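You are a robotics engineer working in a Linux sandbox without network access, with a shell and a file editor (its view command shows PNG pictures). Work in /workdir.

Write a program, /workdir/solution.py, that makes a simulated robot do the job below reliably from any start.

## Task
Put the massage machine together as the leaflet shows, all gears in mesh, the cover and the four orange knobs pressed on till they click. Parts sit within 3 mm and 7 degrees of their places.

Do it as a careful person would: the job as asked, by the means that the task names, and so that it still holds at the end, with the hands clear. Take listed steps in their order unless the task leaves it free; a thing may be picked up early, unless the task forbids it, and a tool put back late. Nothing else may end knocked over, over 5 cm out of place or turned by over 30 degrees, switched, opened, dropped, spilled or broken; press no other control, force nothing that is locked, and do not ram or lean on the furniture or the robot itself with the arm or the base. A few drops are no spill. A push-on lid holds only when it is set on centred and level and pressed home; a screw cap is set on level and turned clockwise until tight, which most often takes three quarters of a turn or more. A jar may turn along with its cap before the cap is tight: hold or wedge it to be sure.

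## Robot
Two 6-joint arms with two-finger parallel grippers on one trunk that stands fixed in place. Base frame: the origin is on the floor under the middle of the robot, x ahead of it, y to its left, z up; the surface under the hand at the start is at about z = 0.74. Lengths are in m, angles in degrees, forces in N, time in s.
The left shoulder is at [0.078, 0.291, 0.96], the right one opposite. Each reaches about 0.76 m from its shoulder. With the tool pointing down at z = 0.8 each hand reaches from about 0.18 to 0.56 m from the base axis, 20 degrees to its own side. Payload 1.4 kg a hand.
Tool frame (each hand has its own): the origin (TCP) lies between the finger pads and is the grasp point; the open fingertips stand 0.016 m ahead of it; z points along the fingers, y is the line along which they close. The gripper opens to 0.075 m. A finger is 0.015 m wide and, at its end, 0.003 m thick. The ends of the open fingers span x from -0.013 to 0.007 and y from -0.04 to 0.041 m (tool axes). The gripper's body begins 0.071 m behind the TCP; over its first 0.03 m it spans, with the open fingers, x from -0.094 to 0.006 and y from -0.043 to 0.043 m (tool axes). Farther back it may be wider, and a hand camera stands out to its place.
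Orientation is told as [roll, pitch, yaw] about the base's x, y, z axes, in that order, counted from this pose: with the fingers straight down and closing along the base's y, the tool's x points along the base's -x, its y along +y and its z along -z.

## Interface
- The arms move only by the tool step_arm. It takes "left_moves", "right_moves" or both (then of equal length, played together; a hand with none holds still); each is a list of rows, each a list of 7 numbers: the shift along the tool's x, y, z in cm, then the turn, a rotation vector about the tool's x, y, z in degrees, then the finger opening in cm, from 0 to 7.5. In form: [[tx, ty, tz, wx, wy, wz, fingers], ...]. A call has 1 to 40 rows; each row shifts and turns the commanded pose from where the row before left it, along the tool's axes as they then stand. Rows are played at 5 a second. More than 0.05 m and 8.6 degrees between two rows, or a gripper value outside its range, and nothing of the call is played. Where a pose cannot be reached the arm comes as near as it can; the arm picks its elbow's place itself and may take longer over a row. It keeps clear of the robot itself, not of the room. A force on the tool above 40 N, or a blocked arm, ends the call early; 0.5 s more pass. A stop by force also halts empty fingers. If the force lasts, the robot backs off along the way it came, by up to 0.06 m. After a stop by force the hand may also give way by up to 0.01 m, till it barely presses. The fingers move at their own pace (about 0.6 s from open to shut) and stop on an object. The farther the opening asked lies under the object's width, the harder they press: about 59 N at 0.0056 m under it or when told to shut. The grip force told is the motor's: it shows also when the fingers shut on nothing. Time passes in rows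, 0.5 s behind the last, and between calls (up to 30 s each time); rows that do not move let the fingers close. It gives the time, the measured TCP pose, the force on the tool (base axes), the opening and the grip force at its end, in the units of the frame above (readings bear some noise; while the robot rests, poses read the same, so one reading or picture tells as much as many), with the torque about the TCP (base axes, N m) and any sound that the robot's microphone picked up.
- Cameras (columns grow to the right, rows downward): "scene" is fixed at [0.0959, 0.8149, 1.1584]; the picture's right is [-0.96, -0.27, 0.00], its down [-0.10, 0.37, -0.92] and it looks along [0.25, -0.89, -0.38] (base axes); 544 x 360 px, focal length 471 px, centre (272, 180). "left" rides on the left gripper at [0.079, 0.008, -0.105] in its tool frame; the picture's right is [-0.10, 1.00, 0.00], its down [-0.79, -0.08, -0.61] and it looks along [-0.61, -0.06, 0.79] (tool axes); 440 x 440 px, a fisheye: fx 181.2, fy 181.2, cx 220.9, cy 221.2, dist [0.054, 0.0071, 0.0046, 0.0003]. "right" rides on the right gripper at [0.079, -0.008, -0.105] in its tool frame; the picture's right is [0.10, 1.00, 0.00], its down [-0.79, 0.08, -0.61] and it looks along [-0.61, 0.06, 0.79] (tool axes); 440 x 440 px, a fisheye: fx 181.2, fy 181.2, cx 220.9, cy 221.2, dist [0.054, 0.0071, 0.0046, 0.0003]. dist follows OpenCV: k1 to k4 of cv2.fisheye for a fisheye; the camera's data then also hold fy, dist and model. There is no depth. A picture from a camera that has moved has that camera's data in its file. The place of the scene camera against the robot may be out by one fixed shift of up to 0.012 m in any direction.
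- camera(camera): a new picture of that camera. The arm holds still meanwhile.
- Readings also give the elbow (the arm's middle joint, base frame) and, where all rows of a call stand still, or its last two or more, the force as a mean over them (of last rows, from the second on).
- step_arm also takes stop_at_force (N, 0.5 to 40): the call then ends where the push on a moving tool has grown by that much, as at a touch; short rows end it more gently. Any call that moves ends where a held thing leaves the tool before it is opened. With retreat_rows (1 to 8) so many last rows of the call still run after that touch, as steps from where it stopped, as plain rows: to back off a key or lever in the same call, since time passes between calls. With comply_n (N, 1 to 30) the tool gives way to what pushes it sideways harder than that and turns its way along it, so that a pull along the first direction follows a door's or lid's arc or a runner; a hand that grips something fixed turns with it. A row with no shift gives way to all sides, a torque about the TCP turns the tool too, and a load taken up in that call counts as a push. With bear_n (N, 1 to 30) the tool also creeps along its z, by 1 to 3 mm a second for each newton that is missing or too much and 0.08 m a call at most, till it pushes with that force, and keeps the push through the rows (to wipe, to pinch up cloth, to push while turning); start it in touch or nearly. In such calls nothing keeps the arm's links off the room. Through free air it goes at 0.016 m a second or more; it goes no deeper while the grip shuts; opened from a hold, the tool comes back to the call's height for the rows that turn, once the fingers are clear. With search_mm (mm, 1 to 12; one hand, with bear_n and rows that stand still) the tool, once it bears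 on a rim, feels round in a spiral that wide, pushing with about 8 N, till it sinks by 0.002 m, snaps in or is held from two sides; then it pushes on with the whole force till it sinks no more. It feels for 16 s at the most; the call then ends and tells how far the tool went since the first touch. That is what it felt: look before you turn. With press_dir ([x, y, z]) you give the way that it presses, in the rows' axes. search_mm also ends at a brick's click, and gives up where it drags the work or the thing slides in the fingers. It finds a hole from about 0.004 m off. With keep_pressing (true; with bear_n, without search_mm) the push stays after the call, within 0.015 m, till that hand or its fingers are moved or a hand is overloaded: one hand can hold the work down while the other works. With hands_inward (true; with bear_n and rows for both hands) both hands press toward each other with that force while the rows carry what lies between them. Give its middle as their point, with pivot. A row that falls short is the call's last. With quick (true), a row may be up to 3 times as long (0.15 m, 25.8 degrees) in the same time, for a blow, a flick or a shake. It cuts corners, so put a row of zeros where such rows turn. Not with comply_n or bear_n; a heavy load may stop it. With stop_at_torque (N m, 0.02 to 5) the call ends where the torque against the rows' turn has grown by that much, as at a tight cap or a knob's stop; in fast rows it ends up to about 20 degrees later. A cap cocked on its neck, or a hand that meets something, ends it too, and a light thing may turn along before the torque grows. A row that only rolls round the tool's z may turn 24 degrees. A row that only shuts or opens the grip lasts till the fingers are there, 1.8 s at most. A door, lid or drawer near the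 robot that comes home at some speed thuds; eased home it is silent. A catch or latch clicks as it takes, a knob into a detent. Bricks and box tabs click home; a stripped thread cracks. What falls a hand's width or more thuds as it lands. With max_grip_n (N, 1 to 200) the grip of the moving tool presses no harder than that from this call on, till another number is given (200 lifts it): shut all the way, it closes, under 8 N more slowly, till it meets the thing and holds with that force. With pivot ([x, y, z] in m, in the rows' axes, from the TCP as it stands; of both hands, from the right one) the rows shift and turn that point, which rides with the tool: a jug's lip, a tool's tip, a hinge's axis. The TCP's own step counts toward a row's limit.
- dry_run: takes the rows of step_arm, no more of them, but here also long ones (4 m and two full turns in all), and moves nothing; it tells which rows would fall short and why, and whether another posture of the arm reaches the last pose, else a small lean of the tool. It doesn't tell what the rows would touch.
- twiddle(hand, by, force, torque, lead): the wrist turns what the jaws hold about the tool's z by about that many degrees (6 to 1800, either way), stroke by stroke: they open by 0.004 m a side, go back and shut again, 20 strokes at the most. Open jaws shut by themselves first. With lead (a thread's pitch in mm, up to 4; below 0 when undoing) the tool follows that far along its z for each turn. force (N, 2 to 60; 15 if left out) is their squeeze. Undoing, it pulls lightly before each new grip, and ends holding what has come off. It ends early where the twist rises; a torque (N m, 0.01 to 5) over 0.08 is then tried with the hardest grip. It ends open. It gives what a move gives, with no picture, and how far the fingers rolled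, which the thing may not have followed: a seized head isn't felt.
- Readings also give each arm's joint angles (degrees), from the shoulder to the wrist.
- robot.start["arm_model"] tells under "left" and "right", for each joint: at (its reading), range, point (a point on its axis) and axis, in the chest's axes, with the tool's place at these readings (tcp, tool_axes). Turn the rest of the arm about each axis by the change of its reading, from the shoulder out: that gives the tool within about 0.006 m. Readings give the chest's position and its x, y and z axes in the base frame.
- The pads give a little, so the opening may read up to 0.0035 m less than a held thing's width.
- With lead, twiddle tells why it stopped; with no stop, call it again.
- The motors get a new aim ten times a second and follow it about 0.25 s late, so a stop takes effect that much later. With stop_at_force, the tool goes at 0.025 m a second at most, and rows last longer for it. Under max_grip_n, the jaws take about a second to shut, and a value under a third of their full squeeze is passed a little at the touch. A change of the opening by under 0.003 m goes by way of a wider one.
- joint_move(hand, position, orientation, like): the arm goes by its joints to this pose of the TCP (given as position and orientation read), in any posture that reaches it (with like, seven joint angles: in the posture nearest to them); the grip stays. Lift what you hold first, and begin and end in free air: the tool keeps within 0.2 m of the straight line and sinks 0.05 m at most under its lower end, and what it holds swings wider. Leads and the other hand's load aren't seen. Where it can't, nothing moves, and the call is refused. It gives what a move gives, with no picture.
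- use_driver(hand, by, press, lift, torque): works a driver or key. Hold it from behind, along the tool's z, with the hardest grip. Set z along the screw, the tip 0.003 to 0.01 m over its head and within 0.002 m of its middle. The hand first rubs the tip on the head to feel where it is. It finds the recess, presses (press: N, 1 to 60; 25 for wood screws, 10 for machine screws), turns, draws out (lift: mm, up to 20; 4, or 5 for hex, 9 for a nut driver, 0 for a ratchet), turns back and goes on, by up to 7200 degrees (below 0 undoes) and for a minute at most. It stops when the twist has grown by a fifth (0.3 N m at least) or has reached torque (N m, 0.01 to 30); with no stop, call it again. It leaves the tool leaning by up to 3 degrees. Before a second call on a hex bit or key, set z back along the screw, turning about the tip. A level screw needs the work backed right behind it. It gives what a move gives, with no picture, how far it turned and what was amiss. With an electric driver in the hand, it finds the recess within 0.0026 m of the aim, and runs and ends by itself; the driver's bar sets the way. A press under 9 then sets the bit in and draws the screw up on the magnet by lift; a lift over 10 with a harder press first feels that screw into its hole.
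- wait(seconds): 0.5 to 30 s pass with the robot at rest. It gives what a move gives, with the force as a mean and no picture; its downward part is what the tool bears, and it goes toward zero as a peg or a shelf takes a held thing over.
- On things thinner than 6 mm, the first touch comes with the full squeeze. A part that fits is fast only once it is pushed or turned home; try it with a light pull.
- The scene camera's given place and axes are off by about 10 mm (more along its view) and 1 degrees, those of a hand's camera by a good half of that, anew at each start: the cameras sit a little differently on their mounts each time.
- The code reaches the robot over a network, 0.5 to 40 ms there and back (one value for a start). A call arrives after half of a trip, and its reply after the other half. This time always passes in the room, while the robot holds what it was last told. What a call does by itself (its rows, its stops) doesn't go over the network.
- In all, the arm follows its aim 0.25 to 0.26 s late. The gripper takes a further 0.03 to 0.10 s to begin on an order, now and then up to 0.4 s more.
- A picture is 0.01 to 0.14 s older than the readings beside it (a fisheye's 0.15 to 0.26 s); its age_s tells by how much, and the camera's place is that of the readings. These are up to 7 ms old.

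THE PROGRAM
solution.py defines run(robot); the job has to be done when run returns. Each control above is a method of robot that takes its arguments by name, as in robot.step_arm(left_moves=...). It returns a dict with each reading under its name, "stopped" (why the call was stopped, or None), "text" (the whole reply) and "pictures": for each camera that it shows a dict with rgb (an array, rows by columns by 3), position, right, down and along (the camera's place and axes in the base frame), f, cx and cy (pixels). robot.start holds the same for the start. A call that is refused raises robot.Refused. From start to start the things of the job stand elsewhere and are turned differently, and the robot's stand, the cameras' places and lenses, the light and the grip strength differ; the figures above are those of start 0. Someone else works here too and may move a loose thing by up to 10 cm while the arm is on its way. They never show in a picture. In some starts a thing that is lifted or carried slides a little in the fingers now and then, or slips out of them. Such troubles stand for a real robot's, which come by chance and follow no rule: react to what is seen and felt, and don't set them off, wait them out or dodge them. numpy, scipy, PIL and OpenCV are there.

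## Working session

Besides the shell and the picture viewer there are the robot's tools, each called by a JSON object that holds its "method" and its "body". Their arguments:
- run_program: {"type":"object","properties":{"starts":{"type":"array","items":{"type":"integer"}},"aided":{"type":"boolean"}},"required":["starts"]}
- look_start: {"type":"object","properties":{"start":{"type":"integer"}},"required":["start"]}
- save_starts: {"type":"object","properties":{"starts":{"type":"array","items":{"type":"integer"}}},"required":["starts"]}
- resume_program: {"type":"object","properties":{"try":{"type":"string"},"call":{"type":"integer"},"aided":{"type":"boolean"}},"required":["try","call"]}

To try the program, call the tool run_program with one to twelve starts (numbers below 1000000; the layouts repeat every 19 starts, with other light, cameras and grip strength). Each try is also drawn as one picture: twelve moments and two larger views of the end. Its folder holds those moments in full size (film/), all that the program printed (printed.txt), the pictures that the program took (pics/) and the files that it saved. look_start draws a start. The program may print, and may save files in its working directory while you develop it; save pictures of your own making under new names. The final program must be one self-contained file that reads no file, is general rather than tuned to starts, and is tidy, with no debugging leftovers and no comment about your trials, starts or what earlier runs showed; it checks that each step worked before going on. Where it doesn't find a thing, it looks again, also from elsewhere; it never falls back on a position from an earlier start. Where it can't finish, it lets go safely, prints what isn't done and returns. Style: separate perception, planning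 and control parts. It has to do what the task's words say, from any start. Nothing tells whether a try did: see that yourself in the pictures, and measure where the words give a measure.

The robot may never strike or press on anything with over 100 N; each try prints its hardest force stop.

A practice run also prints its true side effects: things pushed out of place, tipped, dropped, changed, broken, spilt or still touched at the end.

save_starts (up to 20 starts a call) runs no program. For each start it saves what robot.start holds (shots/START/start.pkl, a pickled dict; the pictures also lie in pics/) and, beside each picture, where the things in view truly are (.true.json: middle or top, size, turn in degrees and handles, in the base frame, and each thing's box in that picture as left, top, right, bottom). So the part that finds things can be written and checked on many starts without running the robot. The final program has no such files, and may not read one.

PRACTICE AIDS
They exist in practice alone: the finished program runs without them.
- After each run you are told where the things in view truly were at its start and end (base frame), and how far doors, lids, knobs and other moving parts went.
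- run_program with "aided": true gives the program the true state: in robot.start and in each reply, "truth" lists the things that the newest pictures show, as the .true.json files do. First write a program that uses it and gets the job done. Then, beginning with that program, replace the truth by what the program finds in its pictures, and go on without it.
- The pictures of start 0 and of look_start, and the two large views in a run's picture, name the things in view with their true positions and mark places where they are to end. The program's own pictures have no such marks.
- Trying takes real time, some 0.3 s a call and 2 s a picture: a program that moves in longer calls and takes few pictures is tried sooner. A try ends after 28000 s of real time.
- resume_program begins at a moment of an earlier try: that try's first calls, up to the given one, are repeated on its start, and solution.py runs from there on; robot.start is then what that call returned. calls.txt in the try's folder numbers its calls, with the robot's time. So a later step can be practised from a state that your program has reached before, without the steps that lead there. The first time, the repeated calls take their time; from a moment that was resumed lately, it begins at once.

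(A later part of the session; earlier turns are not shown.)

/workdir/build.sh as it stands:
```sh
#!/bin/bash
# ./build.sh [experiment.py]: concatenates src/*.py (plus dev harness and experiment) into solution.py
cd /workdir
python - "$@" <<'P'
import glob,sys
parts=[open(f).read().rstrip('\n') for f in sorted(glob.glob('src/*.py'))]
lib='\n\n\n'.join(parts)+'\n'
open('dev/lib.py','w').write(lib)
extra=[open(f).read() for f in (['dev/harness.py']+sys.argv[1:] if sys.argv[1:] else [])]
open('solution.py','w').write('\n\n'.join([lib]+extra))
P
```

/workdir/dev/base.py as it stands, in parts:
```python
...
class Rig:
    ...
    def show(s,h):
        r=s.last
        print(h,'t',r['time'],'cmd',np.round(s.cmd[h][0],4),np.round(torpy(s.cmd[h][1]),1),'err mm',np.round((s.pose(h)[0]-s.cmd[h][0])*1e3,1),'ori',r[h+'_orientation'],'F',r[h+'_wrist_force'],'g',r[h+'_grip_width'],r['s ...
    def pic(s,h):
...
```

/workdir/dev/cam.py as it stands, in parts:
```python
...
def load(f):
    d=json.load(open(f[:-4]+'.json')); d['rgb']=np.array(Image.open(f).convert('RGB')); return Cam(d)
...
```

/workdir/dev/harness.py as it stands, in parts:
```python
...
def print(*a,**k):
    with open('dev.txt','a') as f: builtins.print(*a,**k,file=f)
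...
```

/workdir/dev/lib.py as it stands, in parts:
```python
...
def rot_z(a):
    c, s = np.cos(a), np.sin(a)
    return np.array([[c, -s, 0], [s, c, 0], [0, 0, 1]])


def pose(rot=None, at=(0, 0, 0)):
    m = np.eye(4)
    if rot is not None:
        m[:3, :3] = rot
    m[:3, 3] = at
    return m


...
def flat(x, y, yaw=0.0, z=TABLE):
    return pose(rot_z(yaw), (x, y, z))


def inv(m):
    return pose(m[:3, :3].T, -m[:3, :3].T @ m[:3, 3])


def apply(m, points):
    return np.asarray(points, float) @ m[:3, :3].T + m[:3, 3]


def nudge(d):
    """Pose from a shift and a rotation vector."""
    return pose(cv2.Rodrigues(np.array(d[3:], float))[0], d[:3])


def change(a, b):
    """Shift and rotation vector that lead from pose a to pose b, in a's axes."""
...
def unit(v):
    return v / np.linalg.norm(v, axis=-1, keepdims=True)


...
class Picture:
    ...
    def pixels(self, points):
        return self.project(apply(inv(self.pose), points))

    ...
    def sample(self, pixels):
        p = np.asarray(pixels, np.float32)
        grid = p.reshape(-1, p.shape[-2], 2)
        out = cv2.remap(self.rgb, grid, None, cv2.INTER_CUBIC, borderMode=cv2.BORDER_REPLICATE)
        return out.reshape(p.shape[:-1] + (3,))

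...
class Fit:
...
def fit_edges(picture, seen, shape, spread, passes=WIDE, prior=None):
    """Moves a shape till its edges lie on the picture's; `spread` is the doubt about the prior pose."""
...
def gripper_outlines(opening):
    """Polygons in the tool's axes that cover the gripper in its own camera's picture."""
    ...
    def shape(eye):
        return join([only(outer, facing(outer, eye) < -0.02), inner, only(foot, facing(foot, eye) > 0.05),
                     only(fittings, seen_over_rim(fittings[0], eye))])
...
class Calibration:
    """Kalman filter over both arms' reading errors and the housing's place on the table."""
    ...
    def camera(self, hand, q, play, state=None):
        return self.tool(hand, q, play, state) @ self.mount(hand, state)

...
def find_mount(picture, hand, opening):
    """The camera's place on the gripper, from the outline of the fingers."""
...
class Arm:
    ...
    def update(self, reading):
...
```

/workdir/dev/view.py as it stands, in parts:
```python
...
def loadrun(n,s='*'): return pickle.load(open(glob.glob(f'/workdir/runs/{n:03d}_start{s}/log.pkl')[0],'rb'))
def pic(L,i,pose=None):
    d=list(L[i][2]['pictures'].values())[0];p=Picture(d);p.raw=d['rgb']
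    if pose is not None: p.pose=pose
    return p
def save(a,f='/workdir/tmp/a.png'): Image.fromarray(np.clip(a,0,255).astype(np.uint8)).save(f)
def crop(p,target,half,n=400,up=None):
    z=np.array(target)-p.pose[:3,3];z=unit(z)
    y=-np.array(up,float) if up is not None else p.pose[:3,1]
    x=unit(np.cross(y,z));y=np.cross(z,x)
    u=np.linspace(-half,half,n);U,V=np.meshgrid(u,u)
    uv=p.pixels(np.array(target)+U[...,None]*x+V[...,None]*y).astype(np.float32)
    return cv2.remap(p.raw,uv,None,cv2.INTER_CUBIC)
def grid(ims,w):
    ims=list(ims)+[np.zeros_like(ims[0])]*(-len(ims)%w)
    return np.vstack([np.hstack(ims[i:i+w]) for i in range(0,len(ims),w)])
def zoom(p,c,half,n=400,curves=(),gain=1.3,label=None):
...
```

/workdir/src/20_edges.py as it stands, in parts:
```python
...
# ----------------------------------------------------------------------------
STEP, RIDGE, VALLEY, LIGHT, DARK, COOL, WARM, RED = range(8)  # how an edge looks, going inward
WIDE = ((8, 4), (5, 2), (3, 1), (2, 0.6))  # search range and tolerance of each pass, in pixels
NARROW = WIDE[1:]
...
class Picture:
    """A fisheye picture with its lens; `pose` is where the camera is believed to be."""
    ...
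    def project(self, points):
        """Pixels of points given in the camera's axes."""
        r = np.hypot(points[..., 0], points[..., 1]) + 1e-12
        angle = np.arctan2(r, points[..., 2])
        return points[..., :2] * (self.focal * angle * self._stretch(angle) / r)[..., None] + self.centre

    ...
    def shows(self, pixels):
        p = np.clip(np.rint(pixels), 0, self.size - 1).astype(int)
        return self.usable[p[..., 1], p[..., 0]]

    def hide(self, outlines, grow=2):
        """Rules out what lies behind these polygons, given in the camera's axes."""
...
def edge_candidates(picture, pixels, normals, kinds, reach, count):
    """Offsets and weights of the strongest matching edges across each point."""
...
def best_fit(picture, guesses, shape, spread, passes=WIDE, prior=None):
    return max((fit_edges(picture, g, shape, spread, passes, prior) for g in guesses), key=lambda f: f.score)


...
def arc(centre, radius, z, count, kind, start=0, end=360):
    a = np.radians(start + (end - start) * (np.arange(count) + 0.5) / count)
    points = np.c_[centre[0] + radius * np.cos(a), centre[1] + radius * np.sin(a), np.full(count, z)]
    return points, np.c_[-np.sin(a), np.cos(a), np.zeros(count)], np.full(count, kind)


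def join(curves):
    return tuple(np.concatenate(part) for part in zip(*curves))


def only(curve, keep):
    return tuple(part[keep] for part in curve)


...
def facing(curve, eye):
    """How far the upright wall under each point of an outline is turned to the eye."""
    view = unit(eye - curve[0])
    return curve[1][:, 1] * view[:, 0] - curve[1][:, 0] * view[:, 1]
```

View /workdir/tmp/a.png

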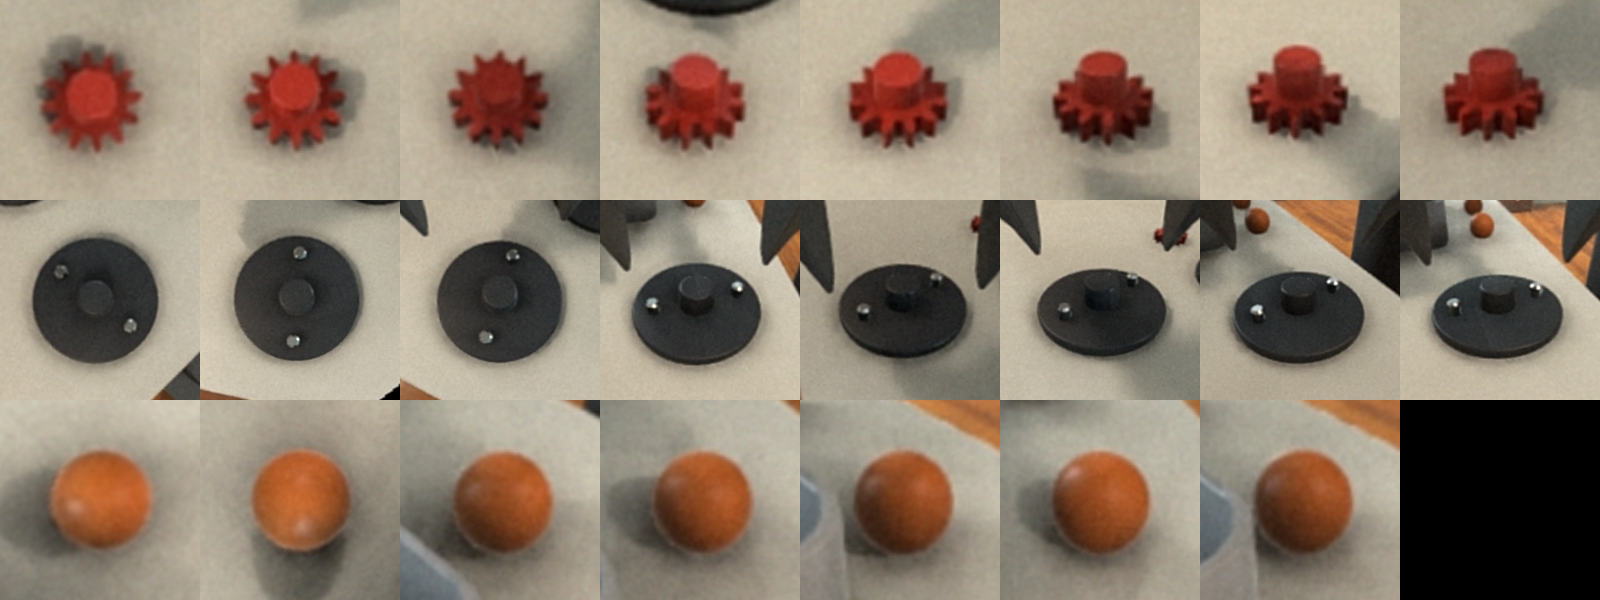

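View /workdir/tmp/b.png

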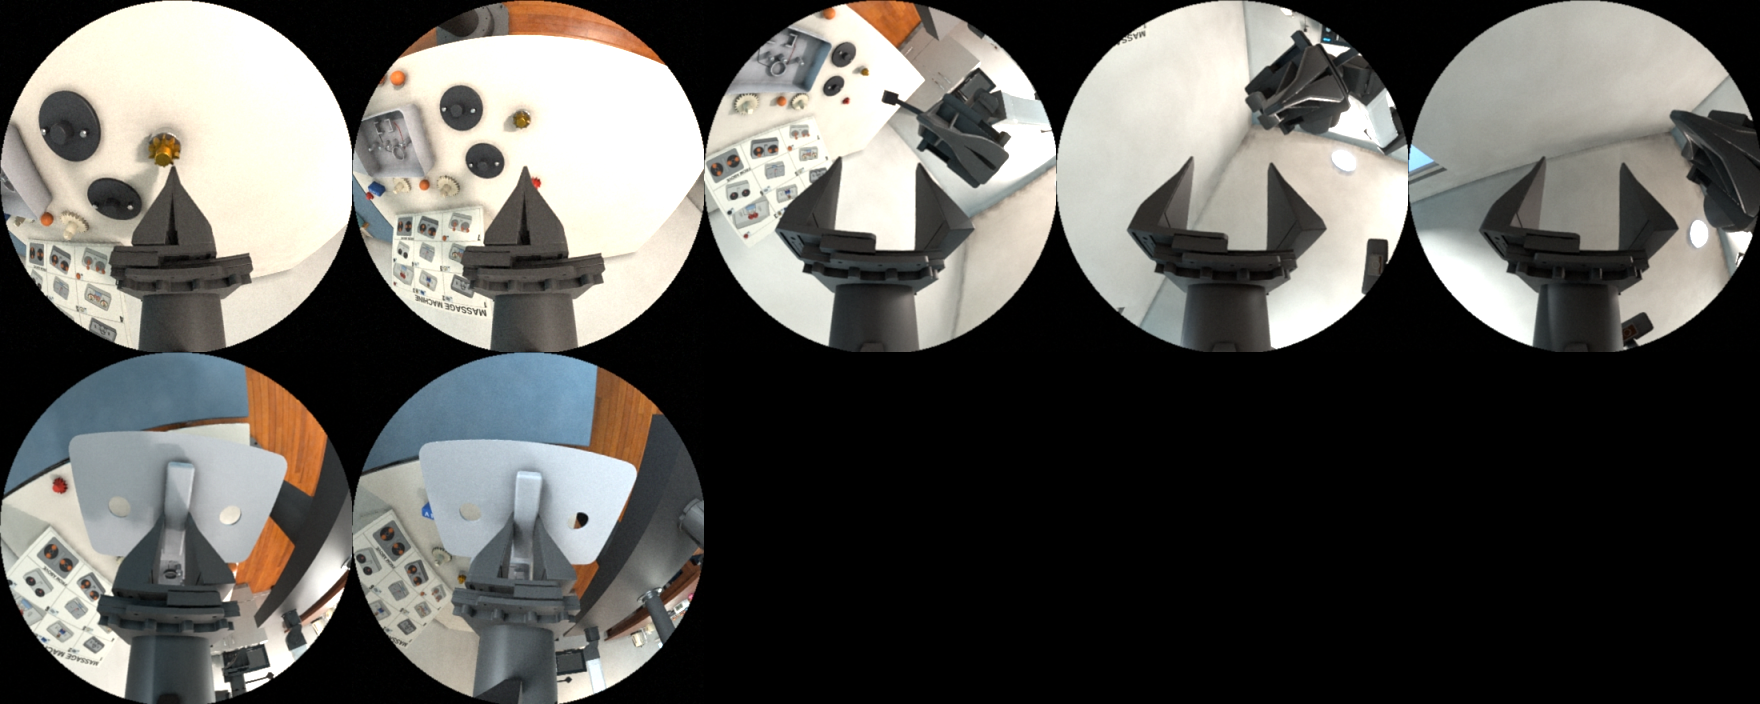

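```bash
cd /workdir; python - <<'E'
import sys;sys.path.insert(0,'dev')
from view import *
L,N=loadrun(9,3)
print([(n['kind'],n.get('name',''),n['call']) for n in N if n['kind']!='housing'])
ims=[]
for n in N:
    if any(w in n['kind']+n.get('name','') for w in('drive','battery')) and n['kind']!='show':
        p=pic(L,n['call']);ims.append(zoom(p,(221,205),65,300,label=n['kind']+n.get('name','')))
L,N=loadrun(12,1)
n=[n for n in N if n['kind']=='held cover'][0];ims.append(zoom(pic(L,n['call']),(221,225),90,300))
for n in N:
    if n['kind']=='view cover': ims.append(crop(pic(L,n['call'],n['pose']),n['at'][0],130,300,up=(0,0,1))*1.3)
save(grid(ims[:15],5))
E
ls runs/004_start3/pics | head -20; cat tmp/c4.out
```

```text
[('pre', 'motor', 96), ('open', 'motor', 98), ('shut', 'motor', 100), ('held', 'motor', 102), ('show', 'motor under', 105), ('show', 'motor oblique', 109), ('show', 'motor side', 113), ('pre', 'idler', 122), ('open', 'idler', 124), ('shut', 'idler', 126), ('held', 'idler', 128), ('show', 'idler under', 131), ('show', 'idler oblique', 135), ('show', 'idler side', 139), ('pre', 'drive', 148), ('open', 'drive', 150), ('shut', 'drive', 152), ('held', 'drive', 154), ('show', 'drive under', 157), ('show', 'drive oblique', 161), ('show', 'drive side', 165), ('pre', 'disc', 174), ('open', 'disc', 176), ('shut', 'disc', 178), ('held', 'disc', 180), ('show', 'disc under', 183), ('show', 'disc oblique', 187), ('pre', 'knob', 196), ('open', 'knob', 198), ('shut', 'knob', 200), ('held', 'knob', 202), ('show', 'knob under', 205), ('show', 'knob oblique', 209), ('show', 'knob side', 213), ('pre', 'battery', 223), ('open', 'battery', 225), ('shut', 'battery', 227), ('pre', 'cover', 229), ('open', 'cover', 231), ('shut', 'cover', 233), ('held', 'cover', 235)]
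000_left.json
000_left.png
000_right.json
000_right.png
000_scene.json
000_scene.png
004_left.json
004_left.png
006_left.json
006_left.png
008_left.json
008_left.png
012_left.json
012_left.png
014_left.json
014_left.png
018_right.json
018_right.png
021_right.json
021_right.png
[('ln3', np.float64(-159.0)), ('mount2', np.float64(-158.7)), ('mount0', np.float64(-128.0)), ('base4', np.float64(-88.9)), ('sag3', np.float64(-65.3))]
[('base4', np.float64(-78.8)), ('cam0', np.float64(-72.5)), ('mount0', np.float64(-61.3)), ('cos1', np.float64(-43.4)), ('gain1', np.float64(-31.8))]
[('cam0', np.float64(-74.1)), ('mount0', np.float64(-47.7)), ('cos1', np.float64(-34.6)), ('sag1', np.float64(-27.6)), ('link1', np.float64(-25.8))]
-3037.959987487075 [1, 0.5, 0.018]
    {'base4': '-1.12±0.05', 'play0': '-0.12±0.01', 'play1': '-0.06±0.01', 'play2': '-0.03±0.01', 'play3': '-0.04±0.01', 'play4': '-0.10±0.01', 'play5': '-0.04±0.01', 'ln3': '-5.08±0.32', 'cam0': '0.79±0.06'}
own {'off0': 0.6, 'off1': 1.6, 'off3': 2.5, 'off4': 1.5, 'off5': 2.5, 'base0': 12.8, 'base1': 3.0, 'base2': 1.8, 'base3': 0.3, 'base4': 0.18, 'mount3': 0.198, 'mount4': 0.33, 'mount5': 0.528, 'sag3': 0.192, 'play0': 0.03, 'play2': 0.048, 'ln0': 2.0, 'ln3': 1.25, 'ln4': 2.0, 'cos0': 0.5, 'cos1': 0.5}
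both {'sag2': 0.107}
[('link1', np.float64(-17.2)), ('off1', np.float64(-14.2)), ('link4', np.float64(-14.1)), ('hz0', np.float64(-12.3)), ('base2', np.float64(-11.7))]
[('mount0', np.float64(-6.5)), ('hz0', np.float64(-6.0)), ('base2', np.float64(-5.2)), ('cos1', np.float64(-5.1)), ('link13', np.float64(-4.7))]
[('sag3', np.float64(-5.1)), ('cos1', np.float64(-3.9)), ('link13', np.float64(-3.0)), ('link6', np.float64(-3.0)), ('link9', np.float64(-2.3))]
-3141.287772545789 [1, 0.5, 0.0288]
    {'base4': '-1.17±0.04', 'mount0': '0.75±0.11', 'sag3': '0.49±0.07', 'play0': '-0.14±0.01', 'play1': '-0.05±0.01', 'play3': '-0.03±0.01', 'play4': '-0.10±0.01', 'play5': '-0.04±0.01', 'ln3': '-3.48±0.40', 'cam0': '0.73±0.08', 'link1': '1.44±0.06'}
own {'off0': 0.36, 'off3': 2.5, 'off4': 1.5, 'off5': 2.5, 'base0': 12.8, 'base1': 3.0, 'base2': 1.08, 'base3': 0.3, 'mount3': 0.198, 'mount4': 0.33, 'mount5': 0.528, 'play0': 0.03, 'play2': 0.048, 'ln0': 1.2, 'ln3': 1.25, 'ln4': 1.2, 'cam0': 0.25, 'cos0': 0.3, 'cos1': 0.3}
both {'cos3': 0.5}
[('cos1', np.float64(-5.5)), ('link13', np.float64(-2.0)), ('sag4', np.float64(-1.0)), ('link6', np.float64(-0.6)), ('link12', np.float64(-0.3))]
[('sin2', np.float64(-6.2)), ('gain2', np.float64(-4.4)), ('sin1', np.float64(-3.6)), ('gain1', np.float64(-2.9)), ('sag4', np.float64(-1.9))]
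[('link7', np.float64(-2.5)), ('cos3', np.float64(-2.2)), ('off2', np.float64(-1.8)), ('link6', np.float64(-1.1)), ('mount5', np.float64(-0.4))]
-3159.699656755773 [1, 0.5, 0.0288]
    {'base4': '-1.16±0.04', 'mount0': '1.05±0.11', 'sag3': '0.44±0.07', 'play0': '-0.13±0.01', 'play1': '-0.05±0.01', 'play2': '-0.03±0.01', 'play3': '-0.04±0.01', 'play4': '-0.10±0.01', 'play5': '-0.05±0.01', 'ln3': '-3.07±0.41', 'cam0': '0.44±0.09', 'link1': '1.39±0.09', 'link7': '-0.38±0.12', 'sin2': '0.32±0.06', 'cos1': '-0.67±0.09'}
own {'off0': 0.36, 'off3': 2.5, 'off4': 1.5, 'off5': 2.5, 'base0': 12.8, 'base1': 3.0, 'base2': 1.08, 'base3': 0.3, 'mount3': 0.198, 'mount4': 0.33, 'mount5': 0.528, 'play0': 0.03, 'play2': 0.048, 'ln0': 1.2, 'ln3': 1.25, 'ln4': 1.152, 'cam0': 0.25, 'cos1': 0.18, 'cos2': 0.213}
both {'cos3': 0.5}
```

View /workdir/tmp/a.png

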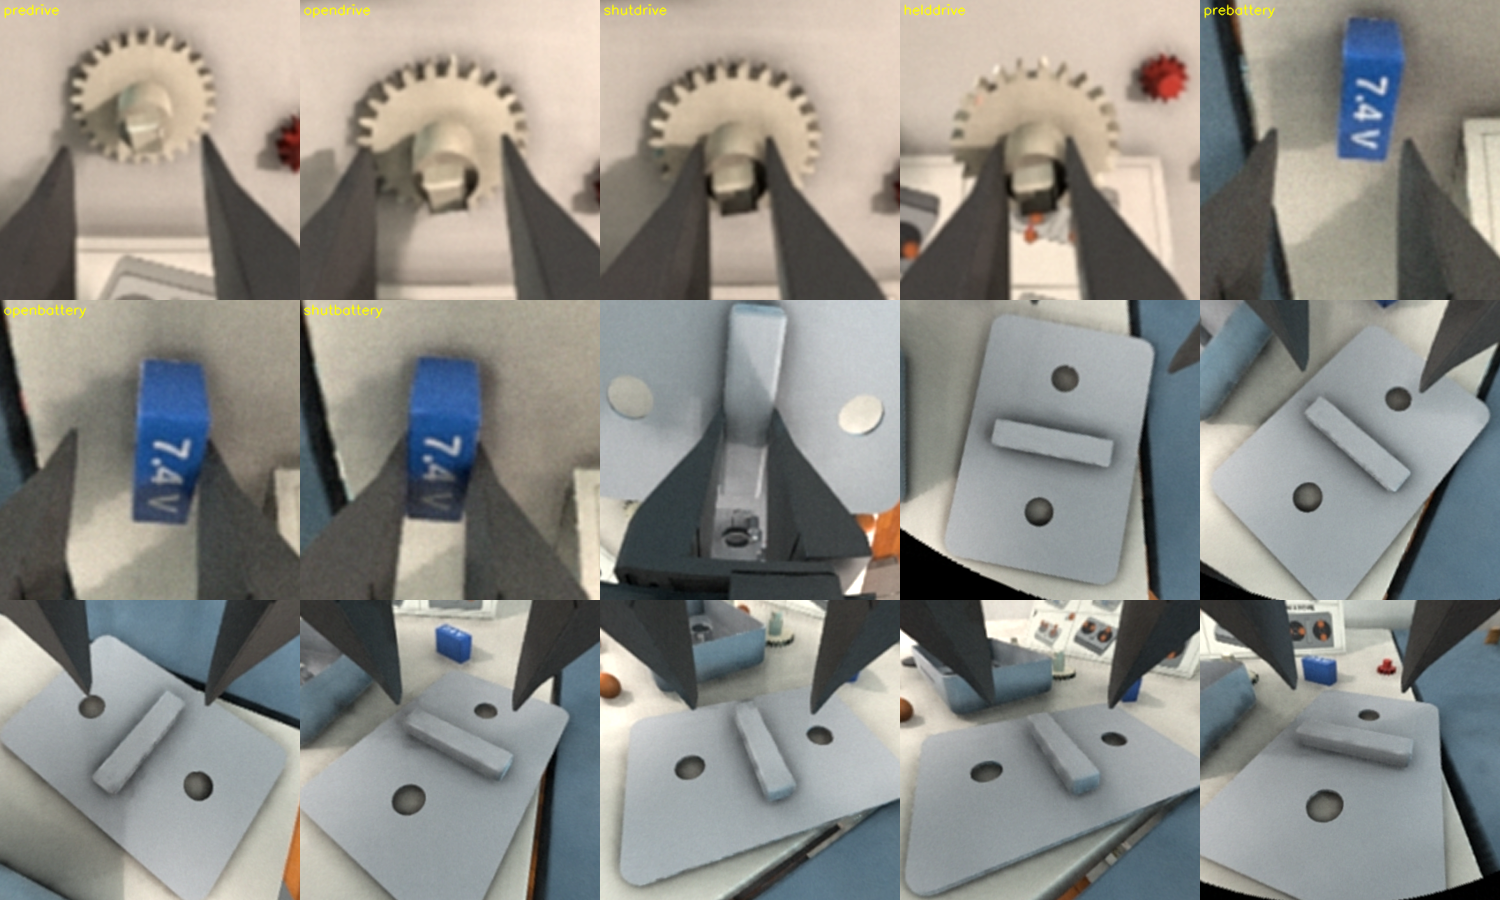

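```bash
cd /workdir
cat > src/25_solids.py <<'E'
# ----------------------------------------------------------------------------
# Perception: solids made of upright prisms, and which of their edges show
# ----------------------------------------------------------------------------
def circle(radius, centre=(0, 0), count=32):
    return arc(centre, radius, 0, count, STEP)[0][:, :2]


def oblong(a, b, radius=0.0, pieces=(8, 8)):
    """Outline of a rectangle with half sides a and b and round corners."""
    outline = []
    for turn, (u, v) in enumerate(((a, b), (b, a), (a, b), (b, a))):
        side = np.linspace((u, radius - v), (u, v - radius), pieces[turn % 2], endpoint=False)
        if radius:
            angles = np.linspace(0, np.pi / 2, 4 if radius > 3 else 1, endpoint=False)
            side = np.vstack([side, (u - radius, v - radius) + radius * np.c_[np.cos(angles), np.sin(angles)]])
        outline.append(side @ rot_z(turn * np.pi / 2)[:2, :2].T)
    return np.vstack(outline)


def cog(teeth, root, tip, foot, crest):
    """Outline of a gear with a tooth on the x axis; foot and crest are the tooth's half widths."""
    flank = np.linspace((np.sqrt(root ** 2 - foot ** 2), -foot), (tip, -crest), 3)
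    tooth = np.vstack([flank, flank[::-1] * (1, -1)])
    return np.vstack([tooth @ rot_z(2 * np.pi * k / teeth)[:2, :2].T for k in range(teeth)])


class Prism:
    """`look` is how its outline looks against other things, `crease` how it looks against its own solid."""

    def __init__(self, outline, low, high, look=STEP, crease=STEP, sides=True):
        self.outline, self.low, self.high = outline, low, high
        self.look, self.crease, self.sides = look, crease, sides

    def at(self, z, outline=None):
        outline = self.outline if outline is None else outline
        return np.c_[outline, np.full(len(outline), z)]

    def edges(self, eye):
        """Points, tangents, whether each is turned to the eye, and whether it is part of the prism's outline."""
        ahead = np.roll(self.outline, -1, 0)
        middles, tangents = (self.outline + ahead) / 2, self.at(0, unit(ahead - self.outline))
        turned = facing((self.at(self.low, middles), tangents), eye)
        flips = np.sign(np.roll(turned, 1)) - np.sign(turned)
        always = np.ones(len(middles), bool)
        rows = [(self.at(self.high, middles), tangents, always, turned < 0.05),
                (self.at(self.low, middles), tangents, turned > 0.08, always)]
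        if self.sides:
            upright = np.outer(np.where(flips > 0, 1, -1), (0, 0, 1))
            steep = np.hypot(*eye[:2]) > 0.15 * eye[2]
            rows += [(self.at(self.low + u * (self.high - self.low)), upright, (flips != 0) & steep, always)
                     for u in (0.2, 0.4, 0.6, 0.8)]
        return join(rows)


class Solid:
    """A part's shape. Called with the eye's place, it gives the edges that show from there."""

    CELL = 0.25

    def __init__(self, *prisms, marks=()):
        self.prisms, self.marks = prisms, marks
        self.height = max(p.high for p in prisms)
        self.radius = max(np.linalg.norm(p.outline, axis=1).max() for p in prisms)
        self.half = int(self.radius / self.CELL) + 3
        self.relief = np.full((2 * self.half + 1,) * 2, -1.0, np.float32)
        for p in sorted(prisms, key=lambda p: p.high):
            corners = np.rint((p.outline / self.CELL + self.half) * 16).astype(np.int32)
            cv2.fillPoly(self.relief, [corners], float(p.high), shift=4)
        self.relief = cv2.erode(self.relief, np.ones((3, 3)))

    def _blocked(self, points, towards, steps):
        path = points[:, None] + steps[:, None] * towards[:, None]
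        cells = np.clip(np.rint(path[..., :2] / self.CELL).astype(int) + self.half, 0, 2 * self.half)
        return ((self.relief[cells[..., 1], cells[..., 0]] > path[..., 2]) & (path[..., 2] > 0)).any(1)

    def all_edges(self, eye):
        rows, steps = [], np.geomspace(0.8, 1.6 * self.height, 24)
        for prism in self.prisms:
            points, tangents, turned, outer = prism.edges(eye)
            view = unit(eye - points)
            outward = unit(np.cross(tangents, view) + 1e-9)
            free = outer & ~self._blocked(points + 0.6 * outward, -view, steps)
            kinds = np.where(free, prism.look, prism.crease)
            rows.append((points, tangents, kinds, turned & (kinds != NONE)))
        rows += [(*mark, np.ones(len(mark[0]), bool)) for mark in self.marks]
        points, tangents, kinds, shown = join(rows)
        shown[shown] = ~self._blocked(points[shown], unit(eye - points[shown]), steps)
        return points, tangents, kinds, shown

    def __call__(self, eye):
        *curve, shown = self.all_edges(eye)
        return only(curve, shown)

    def hulls(self):
        return [np.vstack([p.at(p.low), p.at(p.high)]) for p in self.prisms]


class Ball(Solid):
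    """A ball with a flat foot."""

    def __init__(self, radius, centre, look):
        levels = centre + radius * np.array([0.45, 0.75, 0.92, 1.0])
        super().__init__(*[Prism(circle(radius * u, count=16), 0, z) for u, z in zip((1, 0.89, 0.66, 0.39), levels)])
        self.centre, self.look = np.array([0, 0, centre]), look

    def all_edges(self, eye):
        distance = np.linalg.norm(eye - self.centre)
        view = unit(eye - self.centre)
        u = unit(np.cross((0.6, 0.8, 0), view))
        axes = np.array([u, np.cross(view, u), view])
        points, tangents, kinds = arc((0, 0), self.radius * np.sqrt(1 - (self.radius / distance) ** 2),
                                      self.radius ** 2 / distance, 60, self.look)
        points = points @ axes + self.centre
        return points, tangents @ axes, kinds, points[:, 2] > 0.3
E
sed -i 's/^STEP, RIDGE, VALLEY, LIGHT, DARK, COOL, WARM, RED = range(8)  # how an edge looks, going inward/STEP, RIDGE, VALLEY, LIGHT, DARK, COOL, WARM, RED, NONE = range(9)  # how an edge looks, going inward/' src/20_edges.py
./build.sh
cat > dev/parts.py <<'E'
from view import *
PAR=dict(
 idler=dict(root=11.9,tip=17,foot=2.1,crest=.7,h=10,hub=8,top=21),
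 drive=dict(root=26.9,tip=32,foot=2.1,crest=.9,h=10,hub=11,h2=32,sq=6,top=42),
 motor=dict(r=16,h0=17,root=9.4,tip=14.5,foot=2,crest=.7,h=28,hub=7,top=40),
 disc=dict(r=43,h=6,hub=11.5,top=22,px=28,pr=4,ph=16),
 knob=dict(r=14.5,c=10.5),
 battery=dict(a=26,b=11,top=34),
 cover=dict(a=110,b=75,r=14.5,h0=7,h=10,ha=11,hb=50,hr=2,top=25,px=60.75,pr=12))
def build(name,P):
    g=type('P',(),P)
    if name=='idler': return Solid(Prism(cog(12,g.root,g.tip,g.foot,g.crest),0,g.h,RED,STEP,False),Prism(circle(g.hub,count=24),g.h,g.top,RED))
    if name=='drive': return Solid(Prism(cog(24,g.root,g.tip,g.foot,g.crest),0,g.h,LIGHT,LIGHT,False),Prism(circle(g.hub),g.h,g.h2),Prism(oblong(g.sq,g.sq,0,(5,5)),g.h2,g.top))
    if name=='motor': return Solid(Prism(circle(g.r,count=48),0,g.h0),Prism(cog(10,g.root,g.tip,g.foot,g.crest),g.h0+1,g.h,WARM,STEP,False),Prism(circle(g.hub,count=24),g.h,g.top,WARM))
    if name=='disc': return Solid(Prism(circle(g.r,count=80),0,g.h,DARK),Prism(circle(g.hub),g.h,g.top,DARK),*[Prism(circle(g.pr,(s*g.px,0),12),g.h,g.ph,STEP,LIGHT) for s in(1,-1)])
    if name=='knob': return Ball(g.r,g.c,RED)
    if name=='battery': return Solid(Prism(oblong(g.a,g.b,0,(10,22)),0,g.top,COOL))
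    if name=='cover': return Solid(Prism(oblong(g.a,g.b,g.r,(24,36)),g.h0,g.h),Prism(oblong(g.ha,g.hb,g.hr,(24,6)),g.h,g.top),marks=[arc((s*g.px,0),g.pr,g.h,28,STEP) for s in(1,-1)])
SYM=dict(idler=30,drive=90,motor=36,disc=180,knob=360,battery=180,cover=180)
def pbundle(name,P,views,keys,its=4,reach=2,sig=.7,reg=.05,kinds=None):
    "views: dict(p,seen,prior,cov)"
    nk=len(keys);N=nk+6*len(views)
    for it in range(its):
        S0=build(name,P);Sk=[build(name,{**P,k:P[k]+.02}) for k in keys];lin=[]
        for v in views:
            p,M=v['p'],v['seen'];eye=inv(M)[:3,3];X,T,K,vis=S0.all_edges(eye);uv=p.project(apply(M,X));vis=vis&p.shows(uv)
            X,T,K,uv=X[vis],T[vis],K[vis],uv[vis]
            n=unit(p.project(apply(M,X+.1*T))-uv)[:,::-1]*(1,-1);off,w=edge_candidates(p,uv,n,K,reach,3)
            ac=lambda Y:((p.project(apply(M,Y))-uv)*n).sum(-1)
            sl=(ac(X+.01*np.eye(3)[:,None])/.01).T
            J=np.c_[np.stack([ac(s.all_edges(eye)[0][vis])/.02 for s in Sk],1),sl,np.cross(X,sl)];lin.append((J,off,w))
        x=np.zeros(N)
        for _ in range(6):
            A=np.diag(np.r_[np.full(nk,reg),np.zeros(N-nk)]);b=-A@x
            for i,(v,(J,off,w)) in enumerate(zip(views,lin)):
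                ix=np.r_[np.arange(nk),nk+6*i+np.arange(6)];e=off-(J@x[ix])[:,None];q=w*np.exp(-.5*(e/sig)**2);W=q.sum(1)+1e-9;eb=(q*e).sum(1)/W;W=W/(W+.3)/(2*sig)**2
                v['score']=q.max(1).mean();A[np.ix_(ix,ix)]+=(J.T*W)@J;b[ix]+=(J.T*W)@eb
                l=np.linalg.inv(v['cov']);j=ix[nk:];A[np.ix_(j,j)]+=l;b[j]-=l@(change(v['prior'],v['seen'])+x[j])
            x+=np.linalg.solve(A,b)
        for k,d in zip(keys,x): P[k]=float(P[k]+d)
        for i,v in enumerate(views): v['seen']=v['seen']@nudge(x[nk+6*i:][:6])
    sd=np.sqrt(np.diag(np.linalg.inv(A)))
    print(name,len(views),'score',np.round(np.percentile([v['score'] for v in views],[10,50,90]),2),' '.join(f'{k}={P[k]:.2f}±{s:.2f}' for k,s in zip(keys,sd)))
def overlay(v,S,n=250,pad=1.25):
    p,M=v['p'],v['seen'];X=apply(M,S(inv(M)[:3,3])[0]);uv=p.project(X)
    return zoom(p,(uv.max(0)+uv.min(0))/2,np.ptp(uv,axis=0).max()/2*pad,n,[X[p.shows(uv)]],label=f"{v.get('score',0):.2f}")
E
cat > tmp/s1.py <<'E'
import sys;sys.path.insert(0,'dev')
from parts import *
V={k:[] for k in PAR}
for r,s in ((12,1),(12,10),(9,3)):
    L,N=loadrun(r,s)
    for n in N:
        k=n['kind'].split()
        if r==12 and k[0]=='view' and k[1] in PAR: name=k[1];p=pic(L,n['call'],n['pose']);c,yaw=n['at'];op=n['opening'];h=n['hand'];mount=[m for m in N if m['kind']=='cal'][0]['cal']['mounts'][h]
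        elif r==9 and k[0] in('pre','open') and n['name'] in('drive','battery'):
            name=n['name'];p=pic(L,n['call']);h=list(L[n['call']][2]['pictures'])[0];op=L[n['call']][2][h+'_grip_width']*1e3
            mount=find_mount(Picture(L[0][2]['pictures'][h]),h,75)[0];p.pose=n['pose'];t=min([t for t in L[n['call']][2]['truth'] if name in t['name']],key=lambda t:np.linalg.norm(np.array(t['centre'])*1e3-p.pose[:3,3]));c=np.array(t['centre'])*1e3;yaw=np.radians(t['yaw'])
        else: continue
        p.hide([apply(inv(mount),o) for o in gripper_outlines(op)])
        S=build(name,PAR[name]);cov=np.diag(np.square([10,10,2,.01,.01,.2]))
        G=[inv(p.pose)@flat(c[0]+dx,c[1]+dy,yaw) for dx in(-8,-4,0,4,8) for dy in(-8,-4,0,4,8)]
        f=best_fit(p,G,S,cov,NARROW);V[name].append(dict(p=p,seen=f.seen,prior=inv(p.pose)@flat(c[0],c[1],yaw),cov=cov,score=f.score))
        print(name,round(f.score,2),f.count,change(V[name][-1]['prior'],f.seen)[[0,1,2,5]]*[1,1,1,57.3],end=' | ')
pickle.dump(V,open('tmp/s1.pkl','wb'))
E
time python tmp/s1.py | cut -c1-5000
```

```text
motor 0.68 182 [ 6.83 -6.82  0.31  0.98] | motor 0.7 170 [ 6.   -8.26  0.53  1.18] | motor 0.66 179 [ 8.01 -6.32 -0.21  0.8 ] | motor 0.55 163 [ 3.67 -5.61 -1.17  1.96] | motor 0.57 167 [ 2.31 -6.62 -0.04  1.8 ] | motor 0.47 162 [ 2.45 -1.18 -1.45  3.64] | motor 0.52 163 [ 4.89 -3.01 -0.41 -6.25] | motor 0.52 162 [ 0.78 -6.57 -0.75 -4.99] | disc 0.83 141 [ 1.21 -4.43  0.53  1.94] | disc 0.77 144 [-0.16 -5.06  0.62  2.03] | disc 0.69 177 [ 1.27 -5.38  1.04  2.24] | disc 0.73 220 [ 0.25 -4.81  1.38  2.59] | disc 0.72 222 [-0.3  -4.05  1.47  1.48] | disc 0.64 222 [ 0.47 -4.26  2.26  3.03] | disc 0.68 209 [ 2.66 -4.36  1.6   2.17] | disc 0.66 219 [ 2.42 -4.54  2.37 -1.89] | knob 0.95 60 [ 1.84  2.3  -0.22 -0.  ]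 | knob 0.86 60 [ 3.1   2.3  -0.43 -0.  ] | knob 0.88 60 [ 3.2   2.83 -0.32 -0.  ] | knob 0.9 60 [ 4.1   3.92  0.39 -0.  ] | knob 0.88 58 [ 4.49  4.76 -0.3  -0.  ] | knob 0.85 53 [3.82 3.9  1.2  0.  ] | knob 0.82 53 [ 4.84  5.28  1.5  -0.  ] | knob 0.65 51 [4.74 4.62 0.59 0.  ] | cover 0.82 253 [-5.8   0.72 -1.16  1.88] | cover 0.71 279 [-6.87  0.16 -1.16  1.99] | cover 0.65 274 [-9.67  0.38 -0.79  1.68] | cover 0.62 283 [-6.33 -0.42 -1.23  2.06] | cover 0.6 330 [-8.41  0.47 -0.25  2.1 ] | cover 0.64 338 [-5.33  2.85 -0.97  2.07] | cover 0.6 283 [-5.46  0.16 -0.89  1.84] | cover 0.57 306 [-6.35  1.67 -1.25  2.  ] | idler 0.72 129 [-2.48 -1.18  0.25 -1.98] | idler 0.68 133 [-0.08 -1.87  0.57 -1.05] | idler 0.57 134 [-0.42 -2.04 -0.22 -1.09] | idler 0.64 118 [-2.08  2.24 -0.15 -1.43] | idler 0.63 117 [-2.86 -1.49  0.1  -0.85] | idler 0.6 120 [-1.42 -4.12  0.26 -0.36] | idler 0.58 120 [-2.81 -6.62  0.64 -2.09] | idler 0.58 119 [-5.24 -2.88  0.78 -1.86] | disc 0.82 140 [-2.8  -1.42 -0.61 -1.17] | disc 0.77 141 [-1.89 -2.34 -0.07 -1.07] | disc 0.75 175 [-2.37 -0.92 -0.25 -1.6 ] | disc 0.69 219 [-1.76  1.81  0.08 -0.26] | disc 0.72 218 [-3.77 -2.1   0.47 -2.4 ] | disc 0.71 219 [-3.46 -2.17  1.5  -3.46] | disc 0.69 221 [-0.45  0.73  0.4  -3.69] | disc 0.7 221 [-1.23  1.23  0.49 -3.01] | knob 0.91 60 [-0.14  0.47 -1.12 -0.  ] | knob 0.94 60 [ 0.27  0.17 -0.61 -0.  ] | knob 0.83 60 [-1.31  0.72  0.05  0.  ] | knob 0.82 60 [-0.84  0.45  0.82 -0.  ] | knob 0.75 54 [-1.13  0.72  1.16 -0.  ] | knob 0.75 60 [-0.69 -0.3   1.    0.  ] | knob 0.74 54 [-1.82  0.74  0.78 -0.  ] | cover 0.8 261 [ 3.1   0.84 -0.2  -0.03] | cover 0.75 249 [ 3.91  0.03 -0.1  -0.01] | cover 0.73 269 [ 3.34  1.45 -0.   -0.49] | cover 0.66 316 [ 3.04  0.62  0.78 -0.15] | cover 0.63 335 [ 3.59  0.99  0.49 -0.03] |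 cover 0.68 314 [ 4.01  0.52 -0.69 -0.03] | cover 0.61 342 [ 3.98  0.19 -0.4   0.15] | cover 0.66 314 [ 3.34 -1.1  -1.09  0.12] | Traceback (most recent call last):
  File "/workdir/tmp/s1.py", line 10, in <module>
    name=n['name'];p=pic(L,n['call']);h=list(L[n['call']][2]['pictures'])[0];op=L[n['call']][2][h+'_grip_width']*1e3
                                                                                ~~~~~~~~~~~~~~~^^^^^^^^^^^^^^^^^
KeyError: 'left_grip_width'

real	0m14.105s
user	0m13.703s
sys	0m0.411s
```

```bash
cd /workdir; sed -i "s/op=L\[n\['call'\]\]\[2\]\[h+'_grip_width'\]/op=L[n['call']-1][2][h+'_grip_width']/; /^        print(name,round/d" tmp/s1.py; python tmp/s1.py; cat > tmp/s2.py <<'E'
import sys;sys.path.insert(0,'dev')
from parts import *
V=pickle.load(open('tmp/s1.pkl','rb'));ims=[]
for name in PAR:
    P=dict(PAR[name]);vs=V[name]
    for v in vs: v['cov']=np.diag(np.square([10,10,1,.006,.006,.2]))
    pbundle(name,P,vs,list(P),its=5)
    for v in (vs[1],vs[-3 if len(vs)>4 else -1]): ims.append(overlay(v,build(name,P),320))
save(grid(ims,5))
E
time python tmp/s2.py
```

```text
idler 8 score [0.7  0.77 0.8 ] root=12.65±0.20 tip=17.03±0.19 foot=2.12±0.22 crest=1.31±0.20 h=7.80±0.29 hub=8.08±0.10 top=19.73±0.32
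drive 2 score [0.62 0.63 0.64] root=28.36±0.42 tip=32.64±0.47 foot=2.18±0.30 crest=1.44±0.30 h=10.81±1.50 hub=11.39±0.21 h2=32.74±1.35 sq=6.31±0.20 top=42.31±1.28
motor 8 score [0.64 0.69 0.75] r=15.92±0.11 h0=18.43±0.28 root=10.03±0.21 tip=14.29±0.18 foot=2.10±0.23 crest=0.93±0.20 h=29.09±0.28 hub=6.91±0.09 top=39.61±0.30
disc 16 score [0.75 0.79 0.85] r=43.35±0.11 h=5.80±0.18 hub=11.26±0.07 top=21.53±0.19 px=29.04±0.12 pr=4.03±0.07 ph=14.79±0.21
knob 15 score [0.73 0.87 0.95] r=14.04±0.18 c=14.67±1.40
battery 2 score [0.91 0.92 0.94] a=25.52±0.43 b=10.96±0.18 top=34.80±0.78
cover 16 score [0.67 0.75 0.86] a=110.38±0.71 b=75.17±0.48 r=14.23±0.38 h0=5.67±1.03 h=9.20±0.98 ha=10.47±0.09 hb=49.59±0.34 hr=1.58±0.28 top=23.71±0.89 px=60.47±0.39 pr=12.29±0.10
real	0m5.651s
user	0m5.770s
sys	0m0.244s
```

View /workdir/tmp/a.png

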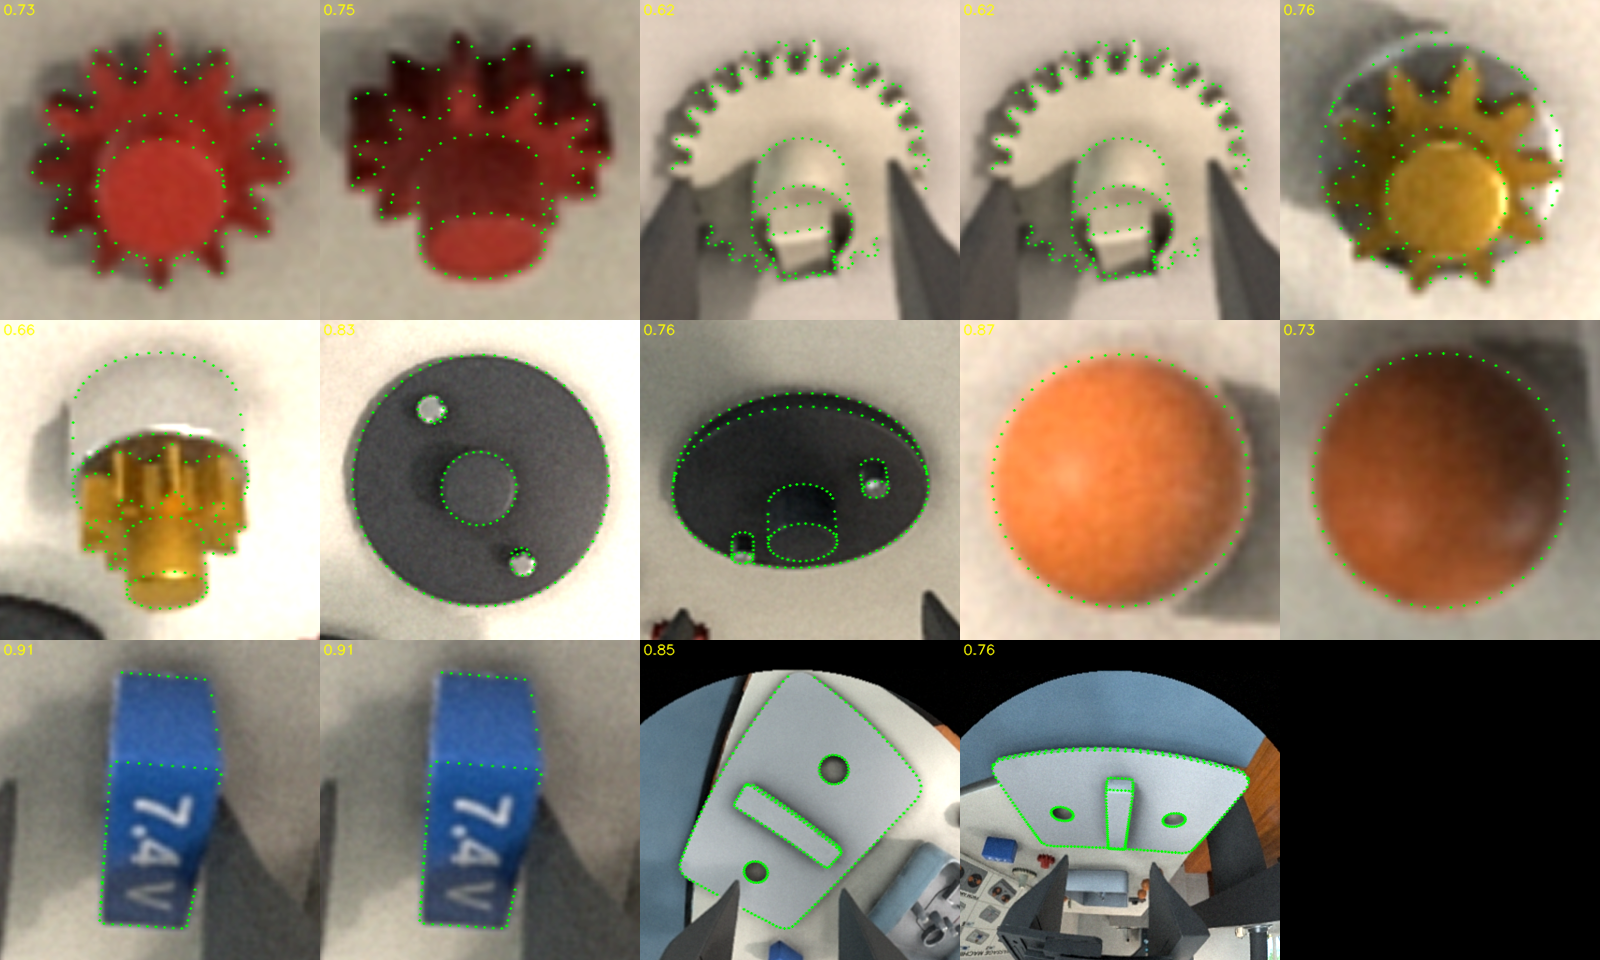

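```bash
cd /workdir; cat > tmp/s3.py <<'E'
import sys;sys.path.insert(0,'dev')
from parts import *
import json
seen=set()
for c in('scene','left','right'):
  for t in json.load(open(f'shots/0/pics/000_{c}.true.json'))['things']:
    if t['name'] not in seen: seen.add(t['name']);print({k:v for k,v in t.items() if k not in('box',)})
V=pickle.load(open('tmp/s1.pkl','rb'))
for v in V['knob']:
    p=v['p'];o=[]
    for k in(RED,DARK,WARM):
        f=fit_edges(p,v['seen'],Ball(14,10.5,k),[5,5,5,1e-3,1e-3,1e-3],NARROW);c=apply(f.seen,[0,0,10.5]);o.append(np.r_[p.project(c),14/np.linalg.norm(c)*181])
    print(o[0],o[0]-o[1],o[2]-o[1])
E
python tmp/s3.py
```

```text
{'name': 'machine housing', 'centre': [0.361, 0.04, 0.765], 'size': [0.22, 0.15, 0.05], 'yaw': -90.0, 'tilt': 0, 'foot_top_z': [0.74, 0.79]}
{'name': 'gear motor', 'centre': [0.522, -0.121, 0.76], 'size': [0.032, 0.032, 0.04], 'yaw': 42.0, 'tilt': 0, 'foot_top_z': [0.74, 0.78]}
{'name': 'battery pack', 'centre': [0.498, -0.191, 0.757], 'size': [0.052, 0.022, 0.034], 'yaw': 132.0, 'tilt': 0, 'foot_top_z': [0.74, 0.774]}
{'name': 'idler gear', 'centre': [0.561, 0.234, 0.75], 'size': [0.034, 0.034, 0.021], 'yaw': -72.0, 'tilt': 0, 'foot_top_z': [0.74, 0.761]}
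{'name': 'drive gear', 'centre': [0.439, 0.347, 0.761], 'size': [0.064, 0.064, 0.042], 'yaw': -103.0, 'tilt': 0, 'foot_top_z': [0.74, 0.782]}
{'name': 'kneading disc', 'centre': [0.424, 0.213, 0.751], 'size': [0.086, 0.086, 0.022], 'yaw': -93.0, 'tilt': 0, 'foot_top_z': [0.74, 0.762]}
{'name': 'massage knob', 'centre': [0.233, 0.223, 0.753], 'size': [0.029, 0.029, 0.027], 'yaw': 96.0, 'tilt': 0, 'foot_top_z': [0.74, 0.767]}
{'name': 'machine cover', 'centre': [0.303, -0.236, 0.752], 'size': [0.22, 0.15, 0.025], 'yaw': 100.0, 'tilt': 0, 'foot_top_z': [0.74, 0.765]}
{'name': 'machine leaflet', 'centre': [0.71, 0.09, 0.873], 'size': [0.42, 0.193, 0.265], 'yaw': -92.0, 'tilt': 0, 'foot_top_z': [0.74, 1.005]}
[223.98 172.55  12.72] [-0.24 -0.26  0.33] [-0.21 -0.23  0.23]
[203.65 119.63  17.27] [ 0.31 -0.16  0.42] [ 0.34 -0.27  0.34]
[207.94 168.44  16.31] [ 0.36 -0.15  0.34] [ 0.24 -0.2   0.2 ]
[207.24 179.47  16.44] [ 0.04 -0.06  0.05] [ 0.   -0.   -0.14]
[212.47 199.    14.48] [ 0.02  0.04 -0.01] [ 0.09  0.04 -0.11]
[207.28 171.21  17.34] [0.2  0.12 0.14] [0.12 0.11 0.04]
[203.89 165.98  18.13] [-0.05 -0.11  0.05] [-0.16 -0.01 -0.2 ]
[211.01 180.28  15.98] [ 0.14 -0.45  0.  ] [ 0.09 -0.53 -0.11]
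[218.5  101.38  13.18] [0.08 0.12 0.25] [0.12 0.05 0.18]
[216.25  87.06  16.68] [0.13 0.33 0.55] [0.15 0.3  0.41]
[219.71 163.    16.35] [ 0.22 -0.19  0.22] [ 0.24 -0.24  0.18]
[220.31 164.56  16.43] [ 0.28 -0.15  0.37] [ 0.32 -0.14  0.2 ]
[218.14 161.09  16.98] [ 0.14 -0.06  0.15] [ 0.21 -0.09  0.1 ]
[211.98 144.14  17.47] [ 0.09 -0.19  0.19] [ 0.01 -0.15  0.04]
[215.97 159.18  17.04] [-0.07 -0.07  0.08] [ 0.03 -0.11  0.05]
```

```bash
cd /workdir; cat > dev/surv.py <<'E'
from view import *
import json
def survey_views(s):
    L,N=loadrun(10 if s<10 else 11,s);c=Calibration();c.__dict__.update([n for n in N if n['kind']=='cal'][0]['cal']);ps=[]
    for n in N:
        if n['kind']=='housing':
            p=pic(L,n['call'],c.camera(n['hand'],n['q'],n['play']));p.hide([apply(inv(c.mount(n['hand'])),o) for o in gripper_outlines(75)]);p.note=n;ps.append(p)
    return c,ps
def true_things(s,H=None):
    th={}
    for c in('scene','left','right'):
        for t in json.load(open(f'/workdir/shots/{s}/pics/000_{c}.true.json'))['things']: th[(t['name'],tuple(t['centre']))]=t
    out=[(next((w for w in 'housing motor battery idler drive disc knob cover leaflet'.split() if w in t['name']),t['name']),flat(t['centre'][0]*1e3,t['centre'][1]*1e3,np.radians(t['yaw']))) for t in th.values()]
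    if H is not None:
        A=H@inv([m for k,m in out if k=='housing'][0]);out=[(k,A@m) for k,m in out]
    return out
E
cat > tmp/d1.py <<'E'
import sys;sys.path.insert(0,'dev')
from surv import *
ims=[]
for s in (0,3,6,9,13,18):
    c,ps=survey_views(s)
    X,Y=np.meshgrid(np.arange(760,90,-2.),np.arange(560,-560,-2.),indexing='ij');P=np.stack([X,Y,X*0+748],-1);A=[]
    for p in ps:
        uv=p.pixels(P);im=p.sample(uv);d=P-p.pose[:3,3];ok=p.shows(uv)&(np.hypot(d[...,0],d[...,1])<1.3*-d[...,2])
        im[~ok]=np.nan;A.append(im)
    ims.append(np.nan_to_num(np.nanmedian(A,0))*1.15)
save(grid(ims,3))
E
python tmp/d1.py 2>/dev/null
```

```text
(no output)
```

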